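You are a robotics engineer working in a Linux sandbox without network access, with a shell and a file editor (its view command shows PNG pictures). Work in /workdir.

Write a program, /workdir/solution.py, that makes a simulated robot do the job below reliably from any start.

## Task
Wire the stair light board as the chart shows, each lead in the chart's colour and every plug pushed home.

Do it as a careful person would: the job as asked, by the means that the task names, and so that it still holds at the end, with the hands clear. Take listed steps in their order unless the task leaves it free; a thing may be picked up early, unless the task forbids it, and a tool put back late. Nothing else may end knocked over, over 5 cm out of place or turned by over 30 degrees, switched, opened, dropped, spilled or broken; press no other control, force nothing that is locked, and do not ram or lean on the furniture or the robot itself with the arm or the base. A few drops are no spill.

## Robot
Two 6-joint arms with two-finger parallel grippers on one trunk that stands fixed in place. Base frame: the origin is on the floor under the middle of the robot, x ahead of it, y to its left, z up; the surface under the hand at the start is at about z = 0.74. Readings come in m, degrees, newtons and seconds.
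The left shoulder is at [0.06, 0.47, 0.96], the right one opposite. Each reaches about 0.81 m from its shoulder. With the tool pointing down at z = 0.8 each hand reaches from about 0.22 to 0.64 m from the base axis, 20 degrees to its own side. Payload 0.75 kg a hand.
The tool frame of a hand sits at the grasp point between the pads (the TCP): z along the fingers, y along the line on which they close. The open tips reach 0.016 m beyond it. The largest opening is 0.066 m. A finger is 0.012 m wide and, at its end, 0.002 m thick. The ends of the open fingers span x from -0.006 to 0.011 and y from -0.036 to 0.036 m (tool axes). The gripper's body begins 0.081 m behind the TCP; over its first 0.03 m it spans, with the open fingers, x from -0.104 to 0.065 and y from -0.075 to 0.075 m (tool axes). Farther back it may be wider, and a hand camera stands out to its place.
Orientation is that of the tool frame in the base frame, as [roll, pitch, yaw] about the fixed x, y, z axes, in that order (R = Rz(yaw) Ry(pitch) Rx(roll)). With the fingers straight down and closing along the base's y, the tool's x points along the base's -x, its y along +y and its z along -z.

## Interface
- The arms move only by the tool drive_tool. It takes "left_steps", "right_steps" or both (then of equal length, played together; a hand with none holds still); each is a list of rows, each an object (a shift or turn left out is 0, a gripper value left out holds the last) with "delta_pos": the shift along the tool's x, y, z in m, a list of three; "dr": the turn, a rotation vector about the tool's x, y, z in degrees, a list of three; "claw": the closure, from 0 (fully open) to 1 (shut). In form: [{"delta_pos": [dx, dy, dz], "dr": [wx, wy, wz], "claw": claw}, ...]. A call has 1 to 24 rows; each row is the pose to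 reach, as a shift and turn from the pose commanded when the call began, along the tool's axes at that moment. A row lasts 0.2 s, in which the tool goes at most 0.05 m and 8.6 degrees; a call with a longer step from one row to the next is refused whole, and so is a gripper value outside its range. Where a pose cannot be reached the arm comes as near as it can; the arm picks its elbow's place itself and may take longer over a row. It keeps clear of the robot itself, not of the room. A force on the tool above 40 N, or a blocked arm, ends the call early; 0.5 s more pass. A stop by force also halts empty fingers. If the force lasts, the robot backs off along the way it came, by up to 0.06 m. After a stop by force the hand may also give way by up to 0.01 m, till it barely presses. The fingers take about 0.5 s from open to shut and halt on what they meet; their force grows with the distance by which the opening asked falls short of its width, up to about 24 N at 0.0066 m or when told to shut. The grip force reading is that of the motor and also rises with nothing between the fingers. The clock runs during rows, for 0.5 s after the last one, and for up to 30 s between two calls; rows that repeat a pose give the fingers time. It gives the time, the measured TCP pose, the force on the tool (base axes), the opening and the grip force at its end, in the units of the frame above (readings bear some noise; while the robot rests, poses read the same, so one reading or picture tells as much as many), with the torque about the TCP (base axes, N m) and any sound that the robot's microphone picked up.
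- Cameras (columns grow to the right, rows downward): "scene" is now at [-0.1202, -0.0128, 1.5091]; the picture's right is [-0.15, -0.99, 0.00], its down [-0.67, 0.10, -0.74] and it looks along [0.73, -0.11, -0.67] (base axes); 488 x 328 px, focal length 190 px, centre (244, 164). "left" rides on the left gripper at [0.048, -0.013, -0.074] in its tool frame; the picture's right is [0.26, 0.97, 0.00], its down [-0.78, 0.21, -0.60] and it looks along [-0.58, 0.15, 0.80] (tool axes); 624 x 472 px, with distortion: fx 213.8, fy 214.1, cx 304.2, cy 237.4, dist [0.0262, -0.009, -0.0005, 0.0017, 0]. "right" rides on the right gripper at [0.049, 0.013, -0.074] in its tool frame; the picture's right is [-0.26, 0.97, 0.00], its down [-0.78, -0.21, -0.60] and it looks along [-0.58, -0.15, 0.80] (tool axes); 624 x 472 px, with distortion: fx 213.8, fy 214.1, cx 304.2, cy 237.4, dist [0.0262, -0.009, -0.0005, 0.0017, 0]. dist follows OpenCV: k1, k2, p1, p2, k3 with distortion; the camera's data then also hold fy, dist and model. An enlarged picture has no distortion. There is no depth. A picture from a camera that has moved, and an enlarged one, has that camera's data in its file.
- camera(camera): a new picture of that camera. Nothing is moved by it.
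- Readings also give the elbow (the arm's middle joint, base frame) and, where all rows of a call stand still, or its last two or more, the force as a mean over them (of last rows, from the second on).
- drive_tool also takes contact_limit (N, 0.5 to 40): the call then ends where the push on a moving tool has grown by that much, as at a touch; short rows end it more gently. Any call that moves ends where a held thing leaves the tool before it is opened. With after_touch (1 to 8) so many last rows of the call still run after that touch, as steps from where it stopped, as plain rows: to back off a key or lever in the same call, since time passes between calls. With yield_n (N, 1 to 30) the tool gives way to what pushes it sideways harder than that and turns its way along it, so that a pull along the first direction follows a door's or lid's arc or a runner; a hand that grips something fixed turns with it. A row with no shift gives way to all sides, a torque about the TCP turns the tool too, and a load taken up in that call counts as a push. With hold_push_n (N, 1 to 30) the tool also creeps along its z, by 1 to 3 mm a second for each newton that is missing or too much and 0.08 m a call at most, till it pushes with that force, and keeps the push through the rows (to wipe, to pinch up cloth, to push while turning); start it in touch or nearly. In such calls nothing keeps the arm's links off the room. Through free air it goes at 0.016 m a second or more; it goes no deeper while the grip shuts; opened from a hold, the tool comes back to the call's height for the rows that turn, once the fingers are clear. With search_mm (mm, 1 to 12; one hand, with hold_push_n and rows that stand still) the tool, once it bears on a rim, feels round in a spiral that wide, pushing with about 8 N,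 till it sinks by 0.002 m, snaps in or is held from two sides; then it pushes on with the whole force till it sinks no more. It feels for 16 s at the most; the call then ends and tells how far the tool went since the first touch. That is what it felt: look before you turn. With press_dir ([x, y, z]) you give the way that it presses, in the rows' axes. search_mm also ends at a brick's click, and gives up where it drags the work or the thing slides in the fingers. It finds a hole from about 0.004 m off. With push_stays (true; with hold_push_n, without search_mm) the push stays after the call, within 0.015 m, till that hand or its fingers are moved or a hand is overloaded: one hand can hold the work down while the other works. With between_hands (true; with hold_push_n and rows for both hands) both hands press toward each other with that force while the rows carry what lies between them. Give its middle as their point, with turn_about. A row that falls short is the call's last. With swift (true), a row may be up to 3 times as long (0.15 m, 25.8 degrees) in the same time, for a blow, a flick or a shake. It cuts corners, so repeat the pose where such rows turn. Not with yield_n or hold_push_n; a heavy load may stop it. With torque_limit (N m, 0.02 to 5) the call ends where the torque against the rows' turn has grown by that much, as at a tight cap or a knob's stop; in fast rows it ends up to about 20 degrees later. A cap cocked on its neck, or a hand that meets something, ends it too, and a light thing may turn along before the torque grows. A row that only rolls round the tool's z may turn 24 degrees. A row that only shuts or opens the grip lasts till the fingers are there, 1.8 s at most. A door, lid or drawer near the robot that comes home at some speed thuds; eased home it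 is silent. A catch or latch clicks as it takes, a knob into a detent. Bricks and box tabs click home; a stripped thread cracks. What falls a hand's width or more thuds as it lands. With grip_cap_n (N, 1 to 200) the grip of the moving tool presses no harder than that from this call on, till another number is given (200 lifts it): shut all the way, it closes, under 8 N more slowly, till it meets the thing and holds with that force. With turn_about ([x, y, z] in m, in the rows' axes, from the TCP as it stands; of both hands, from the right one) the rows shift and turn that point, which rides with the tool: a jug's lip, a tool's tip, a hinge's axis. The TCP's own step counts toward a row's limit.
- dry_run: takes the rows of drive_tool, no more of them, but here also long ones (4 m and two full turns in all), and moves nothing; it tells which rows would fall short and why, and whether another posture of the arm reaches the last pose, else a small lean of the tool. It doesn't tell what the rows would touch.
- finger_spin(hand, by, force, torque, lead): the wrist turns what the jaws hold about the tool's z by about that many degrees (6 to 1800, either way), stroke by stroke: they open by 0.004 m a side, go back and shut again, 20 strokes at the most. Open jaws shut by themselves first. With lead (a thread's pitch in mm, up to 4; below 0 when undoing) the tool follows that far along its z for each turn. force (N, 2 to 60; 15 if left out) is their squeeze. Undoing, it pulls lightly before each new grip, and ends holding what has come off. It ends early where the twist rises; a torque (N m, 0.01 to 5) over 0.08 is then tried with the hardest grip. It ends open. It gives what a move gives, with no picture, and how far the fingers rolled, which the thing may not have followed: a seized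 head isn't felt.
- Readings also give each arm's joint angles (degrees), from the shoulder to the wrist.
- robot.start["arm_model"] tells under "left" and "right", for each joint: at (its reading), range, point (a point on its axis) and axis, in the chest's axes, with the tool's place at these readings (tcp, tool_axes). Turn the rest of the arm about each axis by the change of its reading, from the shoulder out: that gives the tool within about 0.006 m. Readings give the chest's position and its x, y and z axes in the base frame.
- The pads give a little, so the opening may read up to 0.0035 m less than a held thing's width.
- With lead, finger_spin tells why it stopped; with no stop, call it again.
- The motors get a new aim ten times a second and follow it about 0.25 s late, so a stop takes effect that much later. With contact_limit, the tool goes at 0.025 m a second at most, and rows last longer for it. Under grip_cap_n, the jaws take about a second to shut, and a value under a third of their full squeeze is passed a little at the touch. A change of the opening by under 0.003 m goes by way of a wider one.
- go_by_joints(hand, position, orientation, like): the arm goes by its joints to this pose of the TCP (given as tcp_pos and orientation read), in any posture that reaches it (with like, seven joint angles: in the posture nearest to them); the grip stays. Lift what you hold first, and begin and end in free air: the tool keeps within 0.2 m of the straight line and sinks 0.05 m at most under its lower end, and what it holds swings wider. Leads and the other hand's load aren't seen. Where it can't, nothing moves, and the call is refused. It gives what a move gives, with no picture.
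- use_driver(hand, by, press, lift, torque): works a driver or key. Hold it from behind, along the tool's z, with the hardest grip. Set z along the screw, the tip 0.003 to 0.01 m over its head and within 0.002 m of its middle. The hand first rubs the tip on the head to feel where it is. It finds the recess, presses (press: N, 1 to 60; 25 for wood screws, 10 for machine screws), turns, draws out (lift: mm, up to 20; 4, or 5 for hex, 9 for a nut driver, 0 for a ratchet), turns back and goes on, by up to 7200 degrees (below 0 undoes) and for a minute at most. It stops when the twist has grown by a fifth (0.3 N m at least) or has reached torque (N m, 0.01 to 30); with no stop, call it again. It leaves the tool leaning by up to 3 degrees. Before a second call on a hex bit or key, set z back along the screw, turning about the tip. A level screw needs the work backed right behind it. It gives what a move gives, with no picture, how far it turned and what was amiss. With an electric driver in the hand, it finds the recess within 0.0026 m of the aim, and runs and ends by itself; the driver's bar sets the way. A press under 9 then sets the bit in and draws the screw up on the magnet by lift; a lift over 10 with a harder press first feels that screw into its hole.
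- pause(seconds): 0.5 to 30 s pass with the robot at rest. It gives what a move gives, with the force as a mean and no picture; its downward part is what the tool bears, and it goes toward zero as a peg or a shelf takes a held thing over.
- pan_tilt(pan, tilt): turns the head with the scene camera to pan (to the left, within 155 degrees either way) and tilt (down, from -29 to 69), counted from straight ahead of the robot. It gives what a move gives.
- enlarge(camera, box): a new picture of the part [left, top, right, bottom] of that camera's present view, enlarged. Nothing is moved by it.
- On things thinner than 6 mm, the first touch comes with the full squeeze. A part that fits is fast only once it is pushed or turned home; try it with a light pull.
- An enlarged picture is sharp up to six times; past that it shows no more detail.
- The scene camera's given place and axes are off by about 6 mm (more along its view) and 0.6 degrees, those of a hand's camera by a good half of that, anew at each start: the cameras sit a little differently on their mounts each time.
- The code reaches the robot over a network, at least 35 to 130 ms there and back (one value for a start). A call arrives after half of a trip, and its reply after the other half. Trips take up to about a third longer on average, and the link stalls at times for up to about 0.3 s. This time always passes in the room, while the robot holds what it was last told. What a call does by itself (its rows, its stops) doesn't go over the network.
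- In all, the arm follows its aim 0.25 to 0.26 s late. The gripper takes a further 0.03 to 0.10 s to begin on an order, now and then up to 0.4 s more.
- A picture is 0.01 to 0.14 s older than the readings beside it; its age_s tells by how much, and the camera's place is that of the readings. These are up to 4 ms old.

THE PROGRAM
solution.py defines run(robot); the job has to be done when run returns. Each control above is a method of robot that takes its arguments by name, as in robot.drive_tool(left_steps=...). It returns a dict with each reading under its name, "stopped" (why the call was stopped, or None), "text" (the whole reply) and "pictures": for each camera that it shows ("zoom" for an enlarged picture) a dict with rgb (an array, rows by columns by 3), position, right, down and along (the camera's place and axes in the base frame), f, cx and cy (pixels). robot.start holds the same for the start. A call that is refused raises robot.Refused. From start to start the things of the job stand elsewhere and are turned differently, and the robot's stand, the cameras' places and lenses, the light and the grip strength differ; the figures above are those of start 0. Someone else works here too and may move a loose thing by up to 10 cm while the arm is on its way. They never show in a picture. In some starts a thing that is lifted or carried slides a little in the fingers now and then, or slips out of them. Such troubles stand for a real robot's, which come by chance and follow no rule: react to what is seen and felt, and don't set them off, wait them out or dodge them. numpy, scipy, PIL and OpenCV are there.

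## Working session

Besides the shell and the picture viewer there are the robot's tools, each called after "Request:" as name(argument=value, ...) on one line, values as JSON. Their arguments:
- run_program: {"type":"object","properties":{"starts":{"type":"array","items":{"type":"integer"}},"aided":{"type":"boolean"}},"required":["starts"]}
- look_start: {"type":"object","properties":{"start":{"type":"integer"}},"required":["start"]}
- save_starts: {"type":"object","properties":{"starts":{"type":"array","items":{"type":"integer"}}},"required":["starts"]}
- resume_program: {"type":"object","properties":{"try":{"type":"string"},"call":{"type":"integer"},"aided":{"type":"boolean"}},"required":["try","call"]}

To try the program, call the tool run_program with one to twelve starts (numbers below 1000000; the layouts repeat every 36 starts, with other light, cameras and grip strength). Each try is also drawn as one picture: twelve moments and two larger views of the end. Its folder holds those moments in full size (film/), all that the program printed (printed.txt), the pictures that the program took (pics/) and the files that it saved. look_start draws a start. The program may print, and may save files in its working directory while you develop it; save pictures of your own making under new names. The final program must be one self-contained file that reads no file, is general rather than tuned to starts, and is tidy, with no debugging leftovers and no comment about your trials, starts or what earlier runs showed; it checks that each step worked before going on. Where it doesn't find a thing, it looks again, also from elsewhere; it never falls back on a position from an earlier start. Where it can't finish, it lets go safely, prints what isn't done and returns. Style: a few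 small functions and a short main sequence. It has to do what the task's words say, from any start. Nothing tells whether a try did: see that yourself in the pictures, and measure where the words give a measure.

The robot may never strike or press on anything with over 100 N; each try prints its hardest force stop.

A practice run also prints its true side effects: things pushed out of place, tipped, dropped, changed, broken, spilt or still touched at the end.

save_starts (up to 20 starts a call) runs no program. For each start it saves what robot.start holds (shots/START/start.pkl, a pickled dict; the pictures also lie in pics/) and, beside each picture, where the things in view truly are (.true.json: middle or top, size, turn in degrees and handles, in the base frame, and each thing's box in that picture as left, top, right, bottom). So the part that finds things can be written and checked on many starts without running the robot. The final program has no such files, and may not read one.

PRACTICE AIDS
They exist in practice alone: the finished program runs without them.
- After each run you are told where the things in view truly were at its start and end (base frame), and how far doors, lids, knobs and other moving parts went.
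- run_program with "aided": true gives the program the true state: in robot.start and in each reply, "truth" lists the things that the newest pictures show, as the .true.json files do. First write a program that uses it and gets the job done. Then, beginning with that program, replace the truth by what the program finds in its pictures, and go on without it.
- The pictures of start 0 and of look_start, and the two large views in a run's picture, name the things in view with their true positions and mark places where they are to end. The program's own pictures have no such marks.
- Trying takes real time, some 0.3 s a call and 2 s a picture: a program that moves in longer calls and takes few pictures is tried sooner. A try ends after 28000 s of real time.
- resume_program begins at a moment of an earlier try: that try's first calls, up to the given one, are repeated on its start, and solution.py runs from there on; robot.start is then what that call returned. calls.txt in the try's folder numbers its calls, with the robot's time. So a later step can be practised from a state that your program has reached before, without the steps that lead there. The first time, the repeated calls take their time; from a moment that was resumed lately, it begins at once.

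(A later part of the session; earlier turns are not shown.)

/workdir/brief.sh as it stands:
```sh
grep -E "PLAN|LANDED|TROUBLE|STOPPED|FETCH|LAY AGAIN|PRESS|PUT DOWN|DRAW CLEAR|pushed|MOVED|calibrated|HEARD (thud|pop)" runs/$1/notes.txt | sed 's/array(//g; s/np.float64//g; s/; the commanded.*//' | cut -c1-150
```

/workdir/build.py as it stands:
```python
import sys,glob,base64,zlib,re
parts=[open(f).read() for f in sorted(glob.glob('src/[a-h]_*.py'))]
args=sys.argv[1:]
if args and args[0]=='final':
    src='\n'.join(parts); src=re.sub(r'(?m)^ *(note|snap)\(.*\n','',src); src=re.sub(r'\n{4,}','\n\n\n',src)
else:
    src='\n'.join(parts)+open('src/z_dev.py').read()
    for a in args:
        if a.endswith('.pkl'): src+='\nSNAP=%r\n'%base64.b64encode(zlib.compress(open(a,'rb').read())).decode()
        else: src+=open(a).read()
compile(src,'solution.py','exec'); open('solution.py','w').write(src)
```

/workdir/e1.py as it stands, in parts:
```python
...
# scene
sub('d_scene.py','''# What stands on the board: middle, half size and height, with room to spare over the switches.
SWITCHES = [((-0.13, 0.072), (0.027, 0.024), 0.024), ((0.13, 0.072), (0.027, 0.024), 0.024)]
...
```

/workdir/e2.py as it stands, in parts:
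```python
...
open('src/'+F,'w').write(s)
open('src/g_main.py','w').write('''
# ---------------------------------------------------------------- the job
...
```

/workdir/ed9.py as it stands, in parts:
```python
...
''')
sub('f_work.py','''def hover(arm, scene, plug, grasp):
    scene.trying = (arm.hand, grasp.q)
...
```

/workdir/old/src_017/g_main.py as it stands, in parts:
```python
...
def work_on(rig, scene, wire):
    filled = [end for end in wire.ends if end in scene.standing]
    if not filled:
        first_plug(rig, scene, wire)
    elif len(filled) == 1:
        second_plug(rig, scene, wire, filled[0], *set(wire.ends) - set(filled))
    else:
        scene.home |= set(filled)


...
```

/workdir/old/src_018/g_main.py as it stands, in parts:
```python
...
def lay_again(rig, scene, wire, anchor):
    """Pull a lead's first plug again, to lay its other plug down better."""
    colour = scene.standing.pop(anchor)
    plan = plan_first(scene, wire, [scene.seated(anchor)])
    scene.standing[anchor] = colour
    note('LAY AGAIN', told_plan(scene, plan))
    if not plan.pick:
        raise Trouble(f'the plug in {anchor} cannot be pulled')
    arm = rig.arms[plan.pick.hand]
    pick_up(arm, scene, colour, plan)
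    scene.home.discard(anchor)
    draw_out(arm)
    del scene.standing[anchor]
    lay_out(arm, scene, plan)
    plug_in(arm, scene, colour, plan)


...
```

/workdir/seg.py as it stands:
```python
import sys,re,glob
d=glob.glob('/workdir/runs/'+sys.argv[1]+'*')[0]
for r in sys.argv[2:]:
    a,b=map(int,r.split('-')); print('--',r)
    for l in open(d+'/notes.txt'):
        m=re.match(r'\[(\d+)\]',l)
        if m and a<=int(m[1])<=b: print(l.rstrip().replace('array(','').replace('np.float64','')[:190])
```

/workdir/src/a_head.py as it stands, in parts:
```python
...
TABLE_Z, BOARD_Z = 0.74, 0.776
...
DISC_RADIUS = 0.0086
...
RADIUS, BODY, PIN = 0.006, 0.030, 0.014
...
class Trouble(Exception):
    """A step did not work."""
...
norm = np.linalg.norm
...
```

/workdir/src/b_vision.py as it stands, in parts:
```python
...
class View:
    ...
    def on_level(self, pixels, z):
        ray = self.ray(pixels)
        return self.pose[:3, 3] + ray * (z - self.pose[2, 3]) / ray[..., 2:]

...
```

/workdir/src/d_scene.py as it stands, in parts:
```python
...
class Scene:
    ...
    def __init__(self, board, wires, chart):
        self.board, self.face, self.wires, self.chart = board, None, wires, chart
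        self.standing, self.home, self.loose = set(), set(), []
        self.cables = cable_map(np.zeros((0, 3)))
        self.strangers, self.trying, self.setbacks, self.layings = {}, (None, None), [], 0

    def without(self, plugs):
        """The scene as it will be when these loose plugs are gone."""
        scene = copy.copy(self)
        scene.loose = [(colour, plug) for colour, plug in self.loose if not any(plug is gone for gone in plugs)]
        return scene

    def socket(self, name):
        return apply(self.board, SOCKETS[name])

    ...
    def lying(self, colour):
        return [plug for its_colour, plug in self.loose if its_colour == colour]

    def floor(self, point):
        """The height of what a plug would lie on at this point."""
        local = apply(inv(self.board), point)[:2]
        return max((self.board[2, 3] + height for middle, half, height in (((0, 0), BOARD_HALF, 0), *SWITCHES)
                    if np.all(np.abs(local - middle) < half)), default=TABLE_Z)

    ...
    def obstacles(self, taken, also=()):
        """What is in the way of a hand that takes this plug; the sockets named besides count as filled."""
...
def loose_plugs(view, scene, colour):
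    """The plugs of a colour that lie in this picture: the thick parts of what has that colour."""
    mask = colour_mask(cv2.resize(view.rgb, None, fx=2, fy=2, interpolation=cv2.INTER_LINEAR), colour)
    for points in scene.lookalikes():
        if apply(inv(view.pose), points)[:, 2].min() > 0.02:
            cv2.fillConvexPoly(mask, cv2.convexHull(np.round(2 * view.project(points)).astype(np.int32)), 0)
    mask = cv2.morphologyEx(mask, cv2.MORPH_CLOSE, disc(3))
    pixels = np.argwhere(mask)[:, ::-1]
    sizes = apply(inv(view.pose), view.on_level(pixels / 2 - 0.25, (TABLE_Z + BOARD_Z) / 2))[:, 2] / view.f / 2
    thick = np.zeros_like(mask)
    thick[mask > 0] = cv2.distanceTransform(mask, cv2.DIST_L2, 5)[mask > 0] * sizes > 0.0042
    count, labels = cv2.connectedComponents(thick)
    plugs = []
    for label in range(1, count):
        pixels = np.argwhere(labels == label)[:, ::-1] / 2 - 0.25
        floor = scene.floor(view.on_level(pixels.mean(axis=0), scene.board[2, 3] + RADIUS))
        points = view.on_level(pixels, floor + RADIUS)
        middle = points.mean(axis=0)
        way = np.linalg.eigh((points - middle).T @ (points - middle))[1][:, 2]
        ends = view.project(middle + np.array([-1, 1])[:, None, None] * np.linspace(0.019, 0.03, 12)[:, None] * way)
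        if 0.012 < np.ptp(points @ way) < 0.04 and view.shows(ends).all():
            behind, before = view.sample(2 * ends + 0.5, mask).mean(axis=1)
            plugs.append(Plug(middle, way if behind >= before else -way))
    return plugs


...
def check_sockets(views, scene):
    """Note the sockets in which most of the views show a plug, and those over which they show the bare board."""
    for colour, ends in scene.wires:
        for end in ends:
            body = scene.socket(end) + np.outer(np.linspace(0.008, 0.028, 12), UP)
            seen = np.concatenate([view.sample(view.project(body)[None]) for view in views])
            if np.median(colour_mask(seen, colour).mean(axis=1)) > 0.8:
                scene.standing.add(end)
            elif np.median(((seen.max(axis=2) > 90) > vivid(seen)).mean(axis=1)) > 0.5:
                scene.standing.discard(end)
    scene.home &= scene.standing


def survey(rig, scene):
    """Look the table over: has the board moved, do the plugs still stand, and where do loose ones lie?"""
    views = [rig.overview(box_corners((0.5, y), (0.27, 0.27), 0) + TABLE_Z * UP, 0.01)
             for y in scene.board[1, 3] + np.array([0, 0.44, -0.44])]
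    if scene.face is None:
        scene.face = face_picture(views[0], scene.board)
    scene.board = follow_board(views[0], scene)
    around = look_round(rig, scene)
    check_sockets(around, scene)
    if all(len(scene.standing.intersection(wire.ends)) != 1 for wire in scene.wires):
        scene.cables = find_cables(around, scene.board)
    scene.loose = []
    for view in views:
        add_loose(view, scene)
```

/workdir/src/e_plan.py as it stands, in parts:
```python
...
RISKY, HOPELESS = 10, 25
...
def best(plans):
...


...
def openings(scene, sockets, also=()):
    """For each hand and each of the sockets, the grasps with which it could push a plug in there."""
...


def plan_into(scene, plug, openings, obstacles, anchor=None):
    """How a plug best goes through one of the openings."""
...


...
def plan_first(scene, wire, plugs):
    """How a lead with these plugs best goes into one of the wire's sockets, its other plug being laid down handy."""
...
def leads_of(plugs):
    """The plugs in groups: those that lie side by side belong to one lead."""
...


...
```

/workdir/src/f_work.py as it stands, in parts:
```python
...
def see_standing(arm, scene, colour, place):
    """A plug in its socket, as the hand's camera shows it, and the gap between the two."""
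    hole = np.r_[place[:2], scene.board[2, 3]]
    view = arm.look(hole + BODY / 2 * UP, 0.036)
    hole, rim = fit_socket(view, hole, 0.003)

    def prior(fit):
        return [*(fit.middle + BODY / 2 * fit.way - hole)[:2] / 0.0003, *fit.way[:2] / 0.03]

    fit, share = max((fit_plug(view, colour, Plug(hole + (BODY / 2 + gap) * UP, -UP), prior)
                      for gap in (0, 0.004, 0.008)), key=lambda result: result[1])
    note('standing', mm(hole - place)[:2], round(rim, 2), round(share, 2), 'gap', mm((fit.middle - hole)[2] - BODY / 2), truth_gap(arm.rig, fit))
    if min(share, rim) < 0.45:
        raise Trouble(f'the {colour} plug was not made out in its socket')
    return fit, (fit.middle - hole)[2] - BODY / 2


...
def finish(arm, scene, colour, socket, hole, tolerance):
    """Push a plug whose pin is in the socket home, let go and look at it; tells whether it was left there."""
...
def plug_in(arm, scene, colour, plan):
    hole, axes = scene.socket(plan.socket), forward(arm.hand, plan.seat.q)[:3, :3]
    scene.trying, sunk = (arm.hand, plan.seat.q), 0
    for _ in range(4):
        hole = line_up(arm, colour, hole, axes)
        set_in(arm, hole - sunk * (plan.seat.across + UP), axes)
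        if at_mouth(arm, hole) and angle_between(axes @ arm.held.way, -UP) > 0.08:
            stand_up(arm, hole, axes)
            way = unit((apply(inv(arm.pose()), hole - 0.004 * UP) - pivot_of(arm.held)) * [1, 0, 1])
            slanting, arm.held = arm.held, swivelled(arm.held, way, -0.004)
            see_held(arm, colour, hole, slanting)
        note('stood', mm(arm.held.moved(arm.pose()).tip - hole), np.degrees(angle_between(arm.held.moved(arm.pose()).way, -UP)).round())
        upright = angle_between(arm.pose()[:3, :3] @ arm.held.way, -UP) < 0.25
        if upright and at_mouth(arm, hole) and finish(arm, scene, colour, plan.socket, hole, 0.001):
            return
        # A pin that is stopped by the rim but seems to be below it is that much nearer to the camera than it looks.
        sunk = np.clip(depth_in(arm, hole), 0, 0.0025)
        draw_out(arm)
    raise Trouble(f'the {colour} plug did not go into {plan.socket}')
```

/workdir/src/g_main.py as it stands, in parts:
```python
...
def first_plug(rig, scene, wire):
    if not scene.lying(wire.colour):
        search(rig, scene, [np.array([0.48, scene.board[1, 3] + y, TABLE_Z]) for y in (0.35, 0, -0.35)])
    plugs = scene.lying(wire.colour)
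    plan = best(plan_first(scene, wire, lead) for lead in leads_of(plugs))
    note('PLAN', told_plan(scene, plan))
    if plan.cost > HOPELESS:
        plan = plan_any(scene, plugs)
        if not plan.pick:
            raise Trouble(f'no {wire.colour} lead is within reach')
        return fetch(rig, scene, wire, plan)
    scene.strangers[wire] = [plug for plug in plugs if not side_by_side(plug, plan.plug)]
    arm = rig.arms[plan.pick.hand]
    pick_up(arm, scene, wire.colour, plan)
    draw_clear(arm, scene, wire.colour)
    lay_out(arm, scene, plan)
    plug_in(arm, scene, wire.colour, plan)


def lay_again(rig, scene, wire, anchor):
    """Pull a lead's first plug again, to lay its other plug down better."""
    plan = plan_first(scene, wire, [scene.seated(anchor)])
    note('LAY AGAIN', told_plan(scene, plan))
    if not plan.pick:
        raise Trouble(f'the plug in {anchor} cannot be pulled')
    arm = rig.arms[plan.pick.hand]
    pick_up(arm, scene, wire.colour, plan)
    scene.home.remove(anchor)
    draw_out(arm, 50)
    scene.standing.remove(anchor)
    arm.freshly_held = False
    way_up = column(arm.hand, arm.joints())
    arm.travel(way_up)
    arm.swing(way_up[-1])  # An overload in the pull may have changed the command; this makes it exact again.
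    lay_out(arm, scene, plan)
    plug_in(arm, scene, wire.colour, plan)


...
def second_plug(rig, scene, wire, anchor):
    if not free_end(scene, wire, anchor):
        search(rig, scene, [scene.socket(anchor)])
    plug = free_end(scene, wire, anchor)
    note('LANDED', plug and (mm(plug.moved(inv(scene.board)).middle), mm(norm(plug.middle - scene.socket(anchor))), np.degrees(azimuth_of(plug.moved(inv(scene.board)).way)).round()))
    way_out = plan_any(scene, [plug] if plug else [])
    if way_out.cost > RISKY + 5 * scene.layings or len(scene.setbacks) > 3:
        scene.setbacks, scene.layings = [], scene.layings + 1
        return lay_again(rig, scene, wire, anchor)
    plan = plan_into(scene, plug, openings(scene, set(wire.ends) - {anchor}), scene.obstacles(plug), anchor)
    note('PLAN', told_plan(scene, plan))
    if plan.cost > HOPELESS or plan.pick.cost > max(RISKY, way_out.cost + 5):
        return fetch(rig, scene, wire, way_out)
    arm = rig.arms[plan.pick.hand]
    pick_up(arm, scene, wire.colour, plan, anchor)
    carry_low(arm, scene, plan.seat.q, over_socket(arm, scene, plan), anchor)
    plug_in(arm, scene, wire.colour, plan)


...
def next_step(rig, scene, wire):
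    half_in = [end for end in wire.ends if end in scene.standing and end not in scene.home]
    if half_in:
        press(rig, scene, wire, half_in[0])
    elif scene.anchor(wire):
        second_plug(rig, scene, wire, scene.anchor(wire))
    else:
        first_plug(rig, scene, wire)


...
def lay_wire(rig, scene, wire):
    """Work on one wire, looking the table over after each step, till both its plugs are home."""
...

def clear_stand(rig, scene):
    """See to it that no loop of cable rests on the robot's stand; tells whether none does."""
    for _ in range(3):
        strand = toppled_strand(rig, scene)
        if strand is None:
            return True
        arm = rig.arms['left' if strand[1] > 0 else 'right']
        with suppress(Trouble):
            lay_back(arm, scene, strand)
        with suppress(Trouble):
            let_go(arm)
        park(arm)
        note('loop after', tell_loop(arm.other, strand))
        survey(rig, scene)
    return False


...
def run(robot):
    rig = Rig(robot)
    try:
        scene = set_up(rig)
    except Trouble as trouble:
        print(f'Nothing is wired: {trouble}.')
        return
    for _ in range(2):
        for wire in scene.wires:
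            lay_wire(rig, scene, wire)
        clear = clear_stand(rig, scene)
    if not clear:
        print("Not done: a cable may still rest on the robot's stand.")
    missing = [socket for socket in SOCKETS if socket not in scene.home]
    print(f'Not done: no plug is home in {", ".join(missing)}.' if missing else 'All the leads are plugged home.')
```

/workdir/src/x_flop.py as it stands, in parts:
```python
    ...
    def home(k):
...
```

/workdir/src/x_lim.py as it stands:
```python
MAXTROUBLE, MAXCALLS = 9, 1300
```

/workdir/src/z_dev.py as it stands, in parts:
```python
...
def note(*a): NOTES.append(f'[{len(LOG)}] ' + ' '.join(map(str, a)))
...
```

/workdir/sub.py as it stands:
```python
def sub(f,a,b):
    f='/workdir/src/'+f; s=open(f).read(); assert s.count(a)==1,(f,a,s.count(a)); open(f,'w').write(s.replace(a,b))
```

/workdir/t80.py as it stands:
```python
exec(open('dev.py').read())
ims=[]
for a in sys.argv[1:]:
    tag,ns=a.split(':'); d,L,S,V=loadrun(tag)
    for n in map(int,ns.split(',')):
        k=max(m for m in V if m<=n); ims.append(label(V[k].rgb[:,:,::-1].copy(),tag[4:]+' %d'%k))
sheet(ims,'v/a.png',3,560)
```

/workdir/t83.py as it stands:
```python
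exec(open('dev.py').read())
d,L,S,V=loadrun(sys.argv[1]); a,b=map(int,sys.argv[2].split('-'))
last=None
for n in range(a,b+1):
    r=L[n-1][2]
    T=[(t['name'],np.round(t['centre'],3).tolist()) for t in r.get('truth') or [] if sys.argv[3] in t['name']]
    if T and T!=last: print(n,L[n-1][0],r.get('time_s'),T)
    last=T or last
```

```bash
cd /workdir; cat > ed10.py <<'E'
from sub import sub
sub('d_scene.py', """        floor = scene.floor(view.on_level(pixels.mean(axis=0), scene.board[2, 3] + RADIUS))
""", """        floor = max(scene.floor(view.on_level(pixels.mean(axis=0), z + RADIUS)) for z in (scene.board[2, 3], TABLE_Z))
""")
sub('d_scene.py', """        self.standing, self.home, self.loose = set(), set(), []
""", """        self.tried, self.standing, self.home, self.loose = set(), set(), set(), []
""")
sub('d_scene.py', '''    """Note the sockets in which most of the views show a plug, and those over which they show the bare board."""
''', '''    """Of the sockets to which a plug was brought, note those that most of the views show filled, or bare."""
''')
sub('d_scene.py', """    scene.home &= scene.standing
""", """    scene.standing &= scene.tried
    scene.home &= scene.standing
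""")
sub('f_work.py', """    if min(share, rim) < 0.45:
        raise Trouble(f'the {colour} plug was not made out in its socket')
""", """    if share < 0.2 and rim > 0.45:  # The socket is in plain view, and empty.
        scene.tried = {name for name in scene.tried if norm(scene.socket(name) - hole) > DISC_RADIUS}
    if min(share, rim) < 0.45:
        raise Trouble(f'the {colour} plug was not made out in its socket')
""")
sub('f_work.py', """    scene.trying, sunk = (arm.hand, plan.seat.q), 0
""", """    scene.trying, sunk = (arm.hand, plan.seat.q), 0
    scene.tried.add(plan.socket)
""")
sub('f_work.py', """finish(arm, scene, colour, plan.socket, hole, 0.001):
            return
""", """finish(arm, scene, colour, plan.socket, hole, 0.001):
            scene.setbacks = []
            return
""")
sub('g_main.py', '''    """Pull a lead's first plug again, to lay its other plug down better."""
''', '''    """Pull a lead's first plug again, to lay the lead down better."""
    scene.setbacks, scene.layings = [], scene.layings + 1
''')
sub('g_main.py', "    scene.home.remove(anchor)\n", "    scene.home.discard(anchor)\n")
sub('g_main.py', """        scene.setbacks, scene.layings = [], scene.layings + 1
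        return lay_again""", """        return lay_again""")
sub('g_main.py', """    plan = plan_into(scene, plug, openings(scene, set(wire.ends) - {anchor}), scene.obstacles(plug), anchor)
""", """    onward = openings(scene.without([plug]), set(wire.ends) - {anchor})
    plan = plan_into(scene, plug, onward, scene.obstacles(plug), anchor)
""")
sub('g_main.py', """    half_in = [end for end in wire.ends if end in scene.standing and end not in scene.home]
    if half_in:
""", """    filled = [end for end in wire.ends if end in scene.standing]
    half_in = [end for end in filled if end not in scene.home]
    if half_in and len(filled) == 1 and scene.setbacks:  # The lead's own cable may lie under the plug.
        lay_again(rig, scene, wire, half_in[0])
    elif half_in:
""")
E
python3 ed10.py; for s in 318 322 312; do echo == $s; grep -E "TROUBLE|PLAN|PRESS|LAY|FETCH|LANDED|MOVED|PUT" runs/041_start$s/notes.txt | sed 's/np.float64//g; s/array//g' | cut -c1-140; done
```

```text
== 318
[51] PLAN 2.6 left [0.399 0.221 0.746] th70 g0 (0.4) -> downstairs 1 b50 sw-15 (1.8) L[21.  8.]
[97] LANDED (([27.8, 17.6,  6. ]), (113.7), (-81.0))
[97] PLAN 2.1 right [ 0.46  -0.095  0.781] th90 g0 (0.2) -> upstairs 1 b55 sw0 (0.4)
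[141] PLAN 2.7 right [ 0.386 -0.373  0.746] th70 g0 (0.3) -> upstairs 2 b55 sw0 (2.1) L[-38. -19.]
[182] LANDED (([-57.1, -17.4,   6. ]), (130.6), (-107.0))
[182] PLAN 3.9 left [ 0.43  -0.009  0.781] th100 g0 (0.9) -> downstairs 2 b55 sw-15 (0.7)
[225] PLAN 5.1 right [ 0.419 -0.492  0.746] th70 g0 (0.4) -> supply N b50 sw0 (4.3) L[-57.  -4.]
[267] LANDED (([-70.2,  87.7,   6. ]), (198.5), (92.0))
[267] LAY AGAIN 4.8 right [ 0.355 -0.084  0.79 ] th45 g90 (0.1) -> supply N b45 sw-15 (4.7) L[118. -25.]
[317] LANDED (([128.5, -25.4,   6. ]), (123.7), (-7.0))
[317] PLAN 1.4 right [ 0.411 -0.194  0.781] th80 g0 (0.1) -> lamp N b55 sw0 (0.6)
[355] PLAN 4.2 left [0.504 0.366 0.746] th70 g0 (0.6) -> supply L b55 sw15 (3.4) L[-101.   -4.]
[399] LANDED (([-81.3, -58.6,   6. ]), (66.4), (-161.0))
[399] PLAN 4.2 left [0.39  0.018 0.781] th90 g0 (2.3) -> fuse IN b55 sw0 (0.6)
[443] PLAN 5.8 left [0.511 0.15  0.746] th100 g0 (0.2) -> fuse OUT b55 sw15 (3.3) L[-253.    7.]
[490] LANDED (([-239.7,   30.6,  -29.4]), (120.9), (178.0))
[490] PLAN 4.1 left [0.488 0.171 0.746] th90 g0 (0.2) -> downstairs COM b55 sw-30 (1.6)
[532] PLAN 16.2 right [ 0.398 -0.133  0.781] th80 g0 (12.1) -> upstairs COM b50 sw0 (3.1) L[242.  48.]
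[581] board 0.79 4.3 MOVED
[584] PRESS 0.1 right [ 0.462 -0.199  0.79 ] th45 g90 (0.1)
[605] LANDED (([229.8,  51.8, -29.4]), (108.2), (-36.0))
[605] PLAN 6.0 right [ 0.488 -0.3    0.746] th80 g16 (4.5) -> lamp L b55 sw0 (0.9)
[648] PLAN 7.5 right [ 0.492 -0.27   0.746] th70 g0 (1.5) -> supply N b50 sw0 (5.6) L[17. 27.]
[667] TROUBLE the blue plug has slipped in the fingers
[670] PUT DOWN 6.9 right [ 0.359 -0.153  0.781] th110 g8 (2.6)
[683] PLAN 10.2 right [ 0.353 -0.154  0.781] th90 g0 (0.0) -> lamp N b55 sw15 (8.8) L[ -7. -35.]
[727] LANDED (([-7.2, 91.6,  6. ]), (206.7), (123.0))
[727] LAY AGAIN 9.1 right [ 0.354 -0.159  0.79 ] th45 g90 (0.4) -> lamp N b45 sw15 (8.7) L[ -7. -35.]
[770] LANDED (([18.7, 62.6,  6. ]), (168.9), (144.0))
[770] LAY AGAIN 8.8 right [ 0.354 -0.159  0.79 ] th45 g90 (0.4) -> lamp N b45 sw15 (8.4) L[ -7. -35.]
[839] LANDED (([20.8, 62. ,  6. ]), (167.4), (144.0))
[839] PLAN 20.7 right [ 0.507 -0.091  0.781] th80 g0 (15.8) -> supply N b55 sw-15 (3.1)
== 322
[49] PLAN 4.8 left [0.599 0.418 0.746] th90 g8 (0.6) -> downstairs 1 b55 sw-15 (2.8) L[11. -0.]
[95] LANDED (([28.7,  5. ,  6. ]), (123.0), (-87.0))
[95] PLAN 4.9 left [0.508 0.067 0.781] th90 g8 (1.7) -> upstairs 1 b50 sw15 (0.7)
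[136] PLAN 3.0 right [ 0.426 -0.184  0.746] th80 g0 (0.2) -> upstairs 2 b55 sw15 (2.2) L[-21. -40.]
[179] LANDED (([-34. , -36.3,   6. ]), (122.3), (-94.0))
[179] PLAN 1.5 left [0.463 0.127 0.781] th80 g0 (0.4) -> downstairs 2 b55 sw0 (0.4)
[225] PLAN 2.3 right [ 0.493 -0.377  0.746] th70 g0 (0.5) -> lamp N b55 sw0 (1.6) L[-17. -62.]
[265] LANDED (([-72.5,  31.7,   6. ]), (206.0), (156.0))
[265] LAY AGAIN 2.1 right [ 0.419 -0.004  0.79 ] th35 g90 (0.2) -> lamp N b35 sw0 (1.9) L[-17. -62.]
[321] LANDED (([ -24.3, -134.8,  -28.8]), (131.4), (-95.0))
[321] LAY AGAIN 2.6 right [ 0.419 -0.004  0.79 ] th35 g90 (0.2) -> lamp N b35 sw0 (2.3) L[ -1. -25.]
[378] LANDED (([-83.3, -33.2,   6. ]), (186.6), (180.0))
[378] PLAN 1.3 left [0.463 0.177 0.781] th80 g0 (0.2) -> supply N b55 sw0 (0.4)
[420] PLAN 2.9 left [0.41  0.353 0.746] th70 g0 (0.4) -> supply L b50 sw15 (2.1) L[-118.  -25.]
[459] LANDED (([   0.5, -166.6,  -28.8]), (86.7), (-90.0))
[459] PLAN 3.1 left [0.335 0.086 0.746] th100 g0 (0.1) -> fuse IN b55 sw0 (0.6)
[502] PLAN 5.7 right [ 0.572 -0.263  0.746] th90 g0 (0.5) -> lamp L b55 sw-15 (3.9) L[253.   7.]
[548] LANDED (([228.1,  30.6, -28.8]), (112.5), (-35.0))
[548] PLAN 6.5 right [ 0.544 -0.131  0.746] th100 g0 (1.7) -> upstairs COM b55 sw30 (1.5)
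[594] PLAN 4.0 left [0.495 0.524 0.746] th70 g0 (0.5) -> fuse OUT b50 sw0 (3.1) L[-246.   18.]
[636] LANDED (([-234.3,   33.9,  -28.8]), (119.0), (-160.0))
[636] PLAN 5.1 left [0.522 0.331 0.746] th90 g8 (0.8) -> downstairs COM b55 sw-45 (2.1)
== 312
[51] PLAN 3.4 left [0.386 0.241 0.746] th70 g0 (0.4) -> downstairs 1 b50 sw0 (2.6) L[16.  4.]
[95] LANDED (([ 8.6, 14.3,  6. ]), (102.5), (-101.0))
[95] PLAN 2.6 right [ 0.5   -0.09   0.781] th90 g8 (0.6) -> upstairs 1 b55 sw0 (0.5)
[137] PLAN 2.9 right [ 0.426 -0.351  0.746] th70 g0 (0.4) -> upstairs 2 b50 sw15 (2.0) L[-16. -44.]
[181] LANDED (([-29.3, -48.9,   6. ]), (127.7), (-93.0))
[181] PLAN 3.5 right [ 0.437 -0.052  0.781] th90 g0 (0.4) -> downstairs 2 b50 sw-15 (0.5)
[224] PLAN 2.2 left [0.513 0.399 0.746] th70 g0 (0.6) -> fuse IN b55 sw0 (1.4) L[  5. -30.]
[267] LANDED (([77.1, 23.9,  6. ]), (205.3), (15.0))
[267] LAY AGAIN 2.2 left [0.398 0.013 0.79 ] th35 g90 (0.3) -> fuse IN b35 sw0 (1.9) L[ 18. -68.]
[275] TROUBLE the fingers did not get round the plug
[283] LANDED (([77. , 23.9,  6. ]), (205.2), (15.0))
[283] PLAN 13.5 right [ 0.51  -0.159  0.781] th90 g16 (11.8) -> supply L b55 sw0 (0.4)
[328] PLAN 4.1 right [ 0.548 -0.515  0.746] th80 g0 (0.2) -> supply N b55 sw0 (3.1) L[96.  0.]
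[374] LANDED (([54.3,  5.1,  6. ]), (98.8), (29.0))
[374] PLAN 1.9 right [ 0.491 -0.136  0.781] th80 g0 (0.5) -> lamp N b55 sw0 (0.7)
[385] TROUBLE the fingers did not get round the plug
[393] LANDED (([53.6,  4.7,  6. ]), (98.1), (35.0))
[393] PLAN 2.9 right [ 0.49  -0.135  0.781] th80 g8 (1.5) -> lamp N b55 sw0 (0.7)
[435] PLAN 6.6 left [0.554 0.146 0.746] th100 g0 (1.2) -> fuse OUT b55 sw15 (3.2) L[-250.   12.]
[480] LANDED (([-224.7,   30.3,  -29.2]), (110.0), (-175.0))
[480] PLAN 4.7 left [0.516 0.143 0.746] th100 g0 (0.3) -> downstairs COM b55 sw-30 (1.2)
[526] PLAN 4.3 right [ 0.503 -0.41   0.746] th70 g0 (0.5) -> lamp L b50 sw-15 (3.4) L[250.  13.]
[571] LANDED (([234.4,  37.4, -29.2]), (121.6), (-23.0))
[571] PLAN 5.2 right [ 0.523 -0.316  0.746] th90 g8 (0.8) -> upstairs COM b55 sw45 (2.1)
```

```bash
cd /workdir; python3 seg.py 041_start318 532-585 | cut -c1-150 | grep -v push; python3 t83.py 041_start318 1-535 "red lead" | cut -c1-200 | awk 'NR<4 || NR%12==0' | head -30;  python3 t80.py 041_start318:49,353,441,530,536,582
```

```text
-- 532-585
[532] snap 2 loose 10 standing 10 home t 694.9
[532] PLAN 16.2 right [ 0.398 -0.133  0.781] th80 g0 (12.1) -> upstairs COM b50 sw0 (3.1) L[242.  48.]
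[535] locate [-2.2 -0.3  0. ] [-0.98 -0.21 -0.01] 0.92 TRUE d[ 5. -2. -1.] z0.782 tilt 90/89
[539] at grasp [-0.5  0.1  0.2]
[540] gripped 0.0107 [ 7.6  0.  11.8] th 80 piv [ 5.2 -0.4]
[541] HEARD pop, pop
[542] hang ([[[  53.,    7., -196.]), [  24.,    6., -121.]), [ -22.,   -9., -117.])]], 'mate side', (-66.2), 'trail', (-114.0))
[546] side look [ 8.8  1.4 13.1] th 80 piv [ 6.6 -1.5] [0.65 0.43] 0.65 [-1.4  4.2  0.2]
[546] side look [ 8.8  1.4 13.1] th 80 piv [ 6.7 -1.5] [0.67 0.45] 0.65 [-1.4  4.2  0.2]
[547] held [ 8.9  1.4 12.7] th 80 piv [ 6.7 -1.1] [0.65] TRUE d[ 3. -3. -2.] z0.809 tilt 30/30
[547] socket [ 3.8 -1.1 -0.6] tip [-4.   3.1 10.1]
[548] over [0.2 1.2 4.2] [-0.8 -0.6 -0. ]
[549] set in [ 2.   2.  -0.7] TRUE d[ 4. -2. -1.] z0.798 tilt 32/29
[550] set in [ 2.   2.2 -0.7] TRUE d[ 4. -2. -1.] z0.798 tilt 32/29
[551] set in [-0.2  0.6 -2.8] TRUE d[ 4. -2. -1.] z0.796 tilt 32/30
[558] vaulted 0.4
[561] held [ 3.9  1.4 12.7] th 51 piv [ 2.5 -0.8] [0.84] TRUE d[ 4. -2. -1.] z0.797 tilt 2/2
[561] stood [-0.9  0.1 -5.6] 2.0
[572] held [ 3.9  1.4 12.4] th 54 piv [ 2.3 -0.7] [0.8] TRUE d[ 4. -2. -2.] z0.791 tilt 3/3
[576] standing [ 0.1 -0. ] 0.75 0.89 gap 2.3 TRUE d[ 4. -3. -1.] z0.791 tilt 1/3
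[581] board 0.79 4.3 MOVED
[584] snap 3 loose 9 standing 8 home t 771.4
[584] PRESS 0.1 right [ 0.462 -0.199  0.79 ] th45 g90 (0.1)
1 go_by_joints 2.6 [('red lead', [0.576, 0.153, 0.743]), ('red lead', [0.375, -0.35, 0.748]), ('red lead', [0.563, 0.328, 0.743])]
148 drive_tool 195.4 [('red lead', [0.576, 0.153, 0.743]), ('red lead', [0.376, -0.351, 0.748]), ('red lead', [0.563, 0.328, 0.743])]
149 drive_tool 201.1 [('red lead', [0.576, 0.153, 0.743]), ('red lead', [0.39, -0.058, 1.088]), ('red lead', [0.563, 0.328, 0.743])]
160 drive_tool 218.4 [('red lead', [0.576, 0.153, 0.743]), ('red lead', [0.489, -0.088, 0.803]), ('red lead', [0.563, 0.328, 0.743])]
363 drive_tool 469.3 [('red lead', [0.576, 0.153, 0.743]), ('red lead', [0.469, -0.098, 0.793]), ('red lead', [0.563, 0.329, 0.743])]
378 drive_tool 503.0 [('red lead', [0.576, 0.153, 0.743]), ('red lead', [0.469, -0.097, 0.793]), ('red lead', [0.398, -0.052, 0.814])]
419 drive_tool 548.1 [('red lead', [0.576, 0.153, 0.743]), ('red lead', [0.468, -0.097, 0.792]), ('red lead', [0.393, -0.037, 0.836])]
455 pause 607.6 [('red lead', [0.475, 0.205, 1.065]), ('red lead', [0.468, -0.097, 0.792]), ('red lead', [0.38, -0.005, 0.849])]
470 drive_tool 625.3 [('red lead', [0.453, 0.11, 0.822]), ('red lead', [0.468, -0.097, 0.792]), ('red lead', [0.38, -0.005, 0.849])]
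506 drive_tool 672.0 [('red lead', [0.452, 0.056, 0.855]), ('red lead', [0.468, -0.097, 0.792]), ('red lead', [0.38, -0.006, 0.849])]
```

View /workdir/v/a.png

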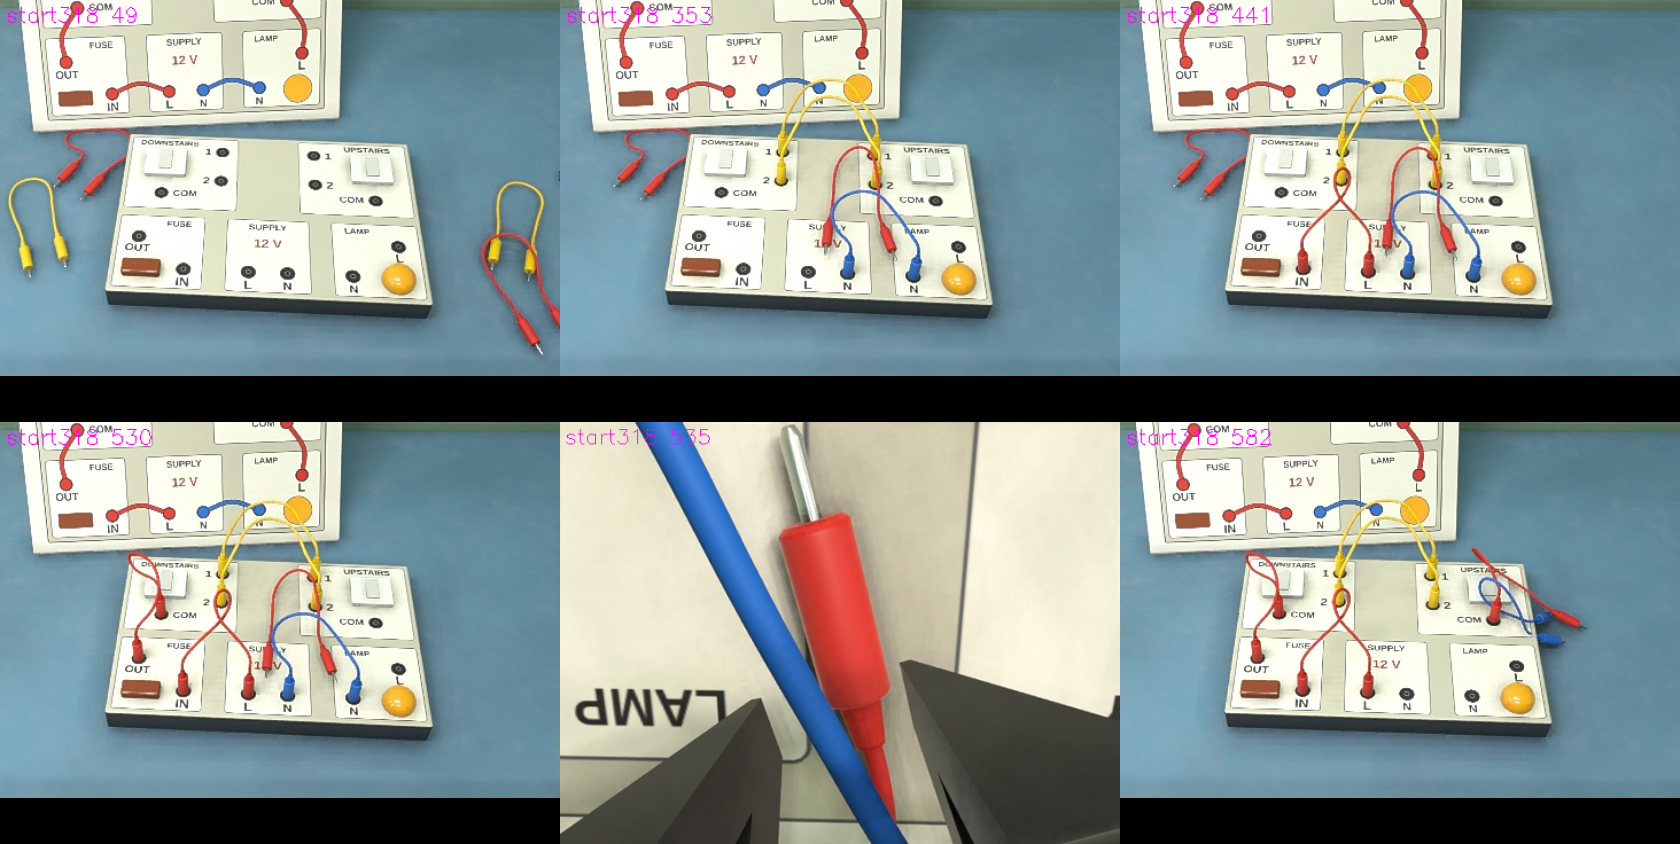

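```bash
cd /workdir; python3 seg.py 041_start312 267-276 374-386 | cut -c1-150; cat t75.py; python3 t75.py 041_start312 269-276;  python3 t75.py 041_start312 377-386; python3 t80.py 041_start312:265,270,372,377,379,391
```

```text
-- 267-276
[267] snap 7 loose 5 standing 5 home t 350.4
[267] LANDED ([77.1, 23.9,  6. ]), (205.3), (15.0))
[267] LAY AGAIN 2.2 left [0.398 0.013 0.79 ] th35 g90 (0.3) -> fuse IN b35 sw0 (1.9) L[ 18. -68.]
[270] standing [ 0.4 -0.6] 0.72 0.98 gap 0.1 TRUE d[-1. -2. -2.] z0.789 tilt 1/1
[275] at grasp [ 3.9 -0.3 -3.5]
[275] TROUBLE the fingers did not get round the plug
-- 374-386
[374] snap 5 loose 7 standing 7 home t 479.8
[374] LANDED ([54.3,  5.1,  6. ]), (98.8), (29.0))
[374] PLAN 1.9 right [ 0.491 -0.136  0.781] th80 g0 (0.5) -> lamp N b55 sw0 (0.7)
[377] locate [-0.2 -0.5  0.1] [ 0.49 -0.87 -0.01] 0.94 TRUE d[-2. -1. -1.] z0.782 tilt 90/89
[385] at grasp [-0.7 -3.5  0.1]
[385] TROUBLE the fingers did not get round the plug
from dev import *
d,L,S,V=loadrun(sys.argv[1]); a,b=map(int,sys.argv[2].split('-'))
for n in range(a,b+1):
    name,k,r,c=L[n-1]
    if name in('drive_tool','go_by_joints'):
        h=k.get('hand') or ('left' if 'left_steps' in k else 'right'); st=k.get(h+'_steps',[{}])
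        print(n,name[:5],h,len(st),np.round(1000*np.array(st[-1].get('delta_pos',[0])),1),np.round(1000*np.array(r[h+'_tcp_pos']),1),r[h+'_force'],r[h+'_width'],r[h+'_joint angles'],(r['stopped'] or '')[:50])
269 drive left 24 [ -83.4 -110.1  469.7] [381.7  27.6 829.4] [1.7, -1.4, 3.0] 0.0195 [54.2, 30.7, 0.0, 99.7, -2.3, 14.7, 2.5] 
271 drive left 2 [-7.3 -1.  16.8] [387.8  18.4 818.2] [-5.6, 7.7, 2.0] 0.0195 [54.2, 33.6, 0.0, 97.0, -1.6, 14.4, 1.8] 
272 drive left 2 [ 0.4 -0.6 15. ] [392.   13.2 804.7] [-4.4, 7.1, 2.8] 0.0195 [54.2, 36.3, 0.0, 94.8, -2.0, 14.4, 2.4] 
273 drive left 1 [-2.5 -2.  -0. ] [392.2  10.2 804.8] [-4.5, 6.7, 3.4] 0.0195 [54.3, 36.5, 0.0, 94.4, -1.6, 14.3, 1.8] 
274 drive left 1 [ -1.3   2.7 -10.2] [391.2  10.8 804. ] [5.9, -7.3, -4.9] 0.0195 [54.3, 36.6, 0.0, 94.5, -1.0, 14.3, 1.1] 
275 drive left 1 [-6.   1.2 -2.2] [390.4  13.6 802.3] [1.9, -1.5, -5.8] 0.0195 [54.2, 36.5, 0.0, 94.5, -1.4, 15.2, 1.6] 
276 drive left 5 [-102.6    2.8 -153.1] [393.4  16.7 987.6] [1.3, 0.1, -5.3] 0.0195 [53.9, 20.2, 0.0, 82.7, -1.0, 43.5, 1.4] 
378 drive right 2 [ 2.7  3.2 22.6] [ 484.  -128.9  798.6] [-0.3, 0.0, 2.7] 0.0196 [42.3, 51.6, 0.0, 58.8, -10.1, 72.8, -69.4] 
379 drive right 3 [ -4.6  -8.4 -21.9] [ 484.8 -125.4  799. ] [0.6, 0.9, -5.0] 0.0196 [42.4, 51.6, 0.0, 58.6, -9.6, 72.3, -69.7] 
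380 drive right 1 [ 0.5 -2.2 -6.8] [ 487.7 -122.1  810.7] [11.7, 10.6, -3.0] 0.0196 [42.4, 50.4, 0.0, 58.6, -9.7, 72.0, -69.5] 
381 drive right 2 [-0.4  6.6 19.2] [ 487.3 -123.6  807.1] [1.9, 2.4, 3.5] 0.0196 [42.5, 50.6, 0.0, 58.9, -10.0, 71.7, -69.1] 
382 drive right 2 [ 2.3  5.7 19.9] [ 484.1 -127.1  791.7] [4.7, 4.7, 9.4] 0.0194 [42.3, 51.8, 0.0, 59.7, -9.8, 70.9, -69.4] 
383 drive right 1 [ 0.5 -4.5 -0.9] [ 484.5 -126.9  791.7] [-13.5, -11.2, 9.8] 0.019 [42.3, 52.0, 0.0, 59.3, -9.8, 71.2, -69.6] 
384 drive right 1 [ 0.6 -3.2 -0.1] [ 485.8 -126.1  791.4] [-12.9, -9.0, 11.2] 0.0186 [42.3, 52.1, 0.0, 59.3, -9.9, 70.8, -69.4] 
385 drive right 2 [  2.   -7.  -16.8] [ 490.3 -123.8  791.9] [5.6, 8.4, -2.2] 0.02 [42.1, 52.1, 0.0, 59.1, -9.8, 69.7, -69.3] 
386 drive right 5 [  26.2   -7.1 -183.4] [ 489.6 -128.   990.7] [-13.7, -10.7, -4.2] 0.0198 [41.9, 46.3, 0.0, 31.4, -9.5, 103.0, -74.8] 
```

View /workdir/v/a.png

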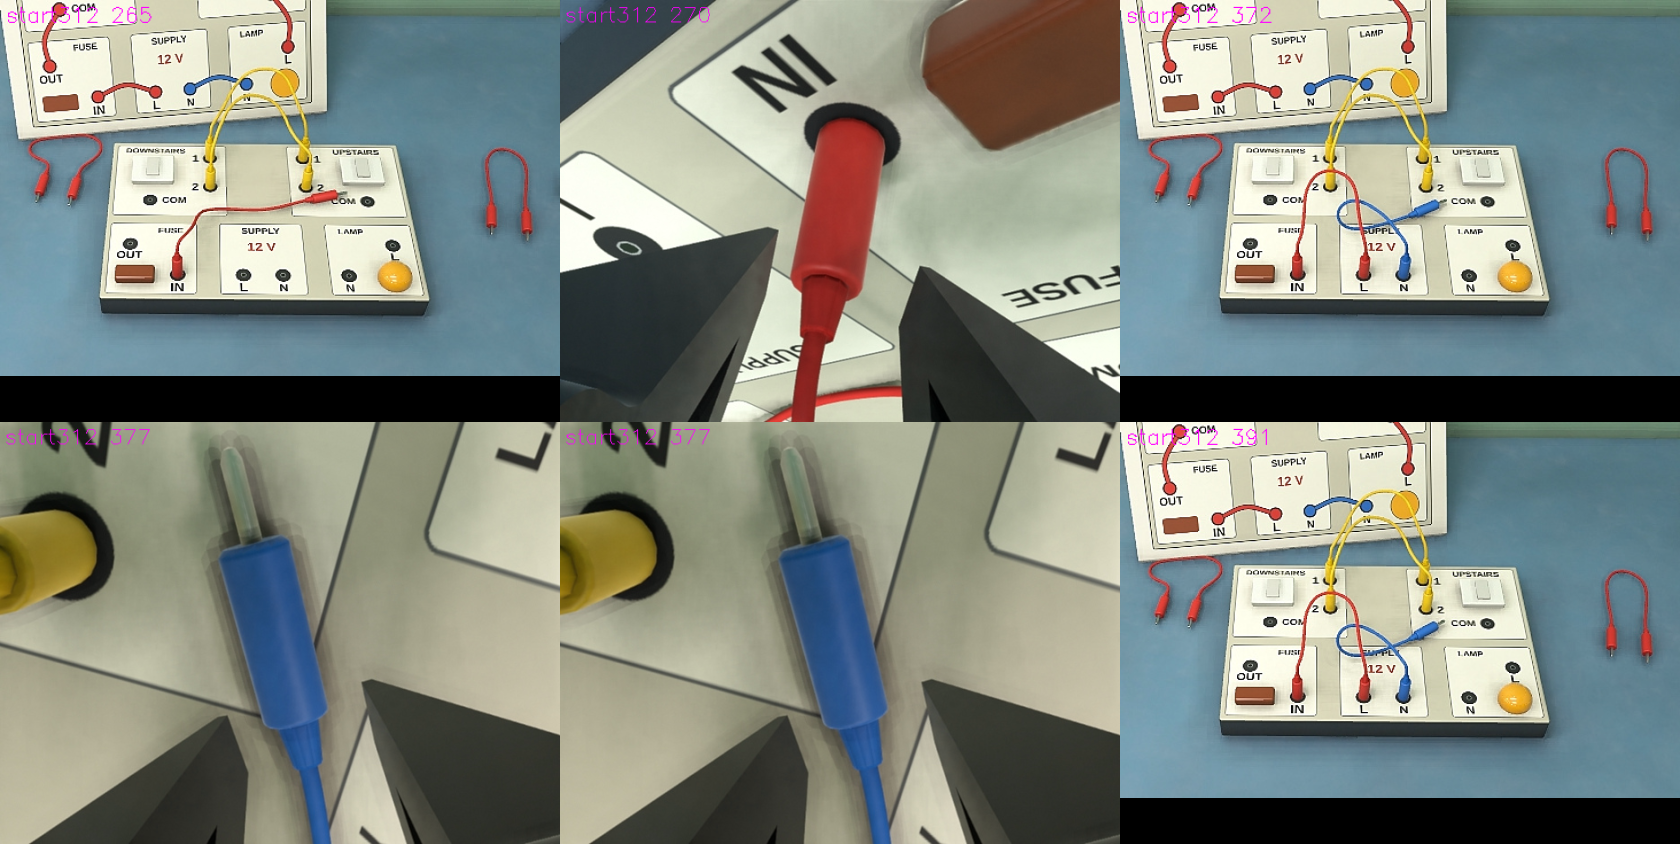

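```bash
cd /workdir; cat > ed11.py <<'E'
from sub import sub
sub('d_scene.py', """    def floor(self, point):
""", '''    def half_done(self):
        return any(len(self.standing.intersection(wire.ends)) == 1 for wire in self.wires)

    def strays(self, colour):
        """The plugs of a loose lead that has come to lie on the board."""
        return [plug for plug in self.lying(colour) if plug.middle[2] > BOARD_Z and not self.half_done()]

    def floor(self, point):
''')
sub('d_scene.py', """    if all(len(scene.standing.intersection(wire.ends)) != 1 for wire in scene.wires):
""", """    if not scene.half_done():
""")
sub('g_main.py', """    plan = best(plan_first(scene, wire, lead) for lead in leads_of(plugs))
    note(""", """    plan = best(plan_first(scene, wire, lead) for lead in leads_of(scene.strays(wire.colour)))
    if plan.cost > HOPELESS:
        plan = best(plan_first(scene, wire, lead) for lead in leads_of(plugs))
    note(""")
sub('g_main.py', """def clear_stand(rig, scene):
""", '''def lay_wires(rig, scene):
    """Lay the wires in their order; but a lead that lies on the board is used before others are plugged over it."""
    waiting = list(scene.wires)
    while waiting:
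        wire = max(waiting, key=lambda wire: bool(scene.strays(wire.colour)))
        waiting.remove(wire)
        lay_wire(rig, scene, wire)


def clear_stand(rig, scene):
''')
sub('g_main.py', """        for wire in scene.wires:
            lay_wire(rig, scene, wire)
        clear""", """        lay_wires(rig, scene)
        clear""")
E
python3 ed11.py; python3 build.py src/x_lim.py; python3 lint.py
```

```text
long 725 247 note('calibrated', len(seen_by), len(shots), np.std(misfit(x)[len(spre
long 1314 145 note('standing', mm(hole - place)[:2], round(rim, 2), round(share, 2),
long 1623 159 note('push', force, mm(apply(arm.pose(), pivot) - hole), mm(depth_in(a
long 1677 136 note('stood', mm(arm.held.moved(arm.pose()).tip - hole), np.degrees(an
long 1755 182 note('LANDED', plug and (mm(plug.moved(inv(scene.board)).middle), mm(n
long 1886 168 def told(h): return '%s th %.0f piv %s' % (mm(h.middle), np.degrees(np
long 1889 177 s = '%.1f %s %s th%.0f g%.0f (%.1f)' % (p.cost, p.pick.hand, p.plug.mi
long 1890 192 if p.seat: s += ' -> %s b%.0f sw%.0f (%.1f)' % (p.socket, np.degrees(p
long 1891 133 return s + ('' if p.trail is None else ' L%s' % (apply(inv(sc.board), 
long 1897 141 return 'TRUE d%s z%.3f tilt %s/%.0f' % (mm(c - t['centre']).round(), t
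long 1902 186 out.append([mm(B @ (t['centre'] - pad)).round() for t in arm.rig.readi
long 1903 203 mate = sorted(scene.lying([c for c, p in scene.loose if norm(p.middle 
long 1904 184 return out, 'mate side', mm(np.cross(plan.plug.way, mate.middle - plan
long 1907 173 T = [t for t in arm.rig.readings.get('truth') or [] if 'lead' in t['na
long 1908 133 return arm.reading('force'), [(t['name'], np.round(t['centre'], 3), np
long 1917 150 LOG.append((name, k, {a: b for a, b in r.items() if a not in ('picture
long 1939 141 state = dict(mount=rig.scene_mount, lenses={c: {k: (v if k != 'rgb' el
long 1940 130 arms={h: {k: v for k, v in a.__dict__.items() if k != 'rig'} for h, a 
long 1941 176 SNAPS[len(LOG)] = pickle.dumps(plain(state)); note('snap', len(scene.l
long 1944 134 rig = Rig.__new__(Rig); rig.robot = robot; rig.readings = dict(robot.s
long 1952 186 pickle.dump(WALL, open('wall.pkl', 'wb')); pickle.dump(LOG, open('log.
long 1953 223 pickle.dump([(v.n, cv2.imencode('.jpg', v.rgb, [cv2.IMWRITE_JPEG_QUALI
long 1959 122 finally: dump(); print(sum('TROUBLE' in n for n in NOTES), 'troubles',
unused ['head_test', 'unsnap', 'base64', 'zlib']
undefined set()
local unused hang {'k'}
1961 lines
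```

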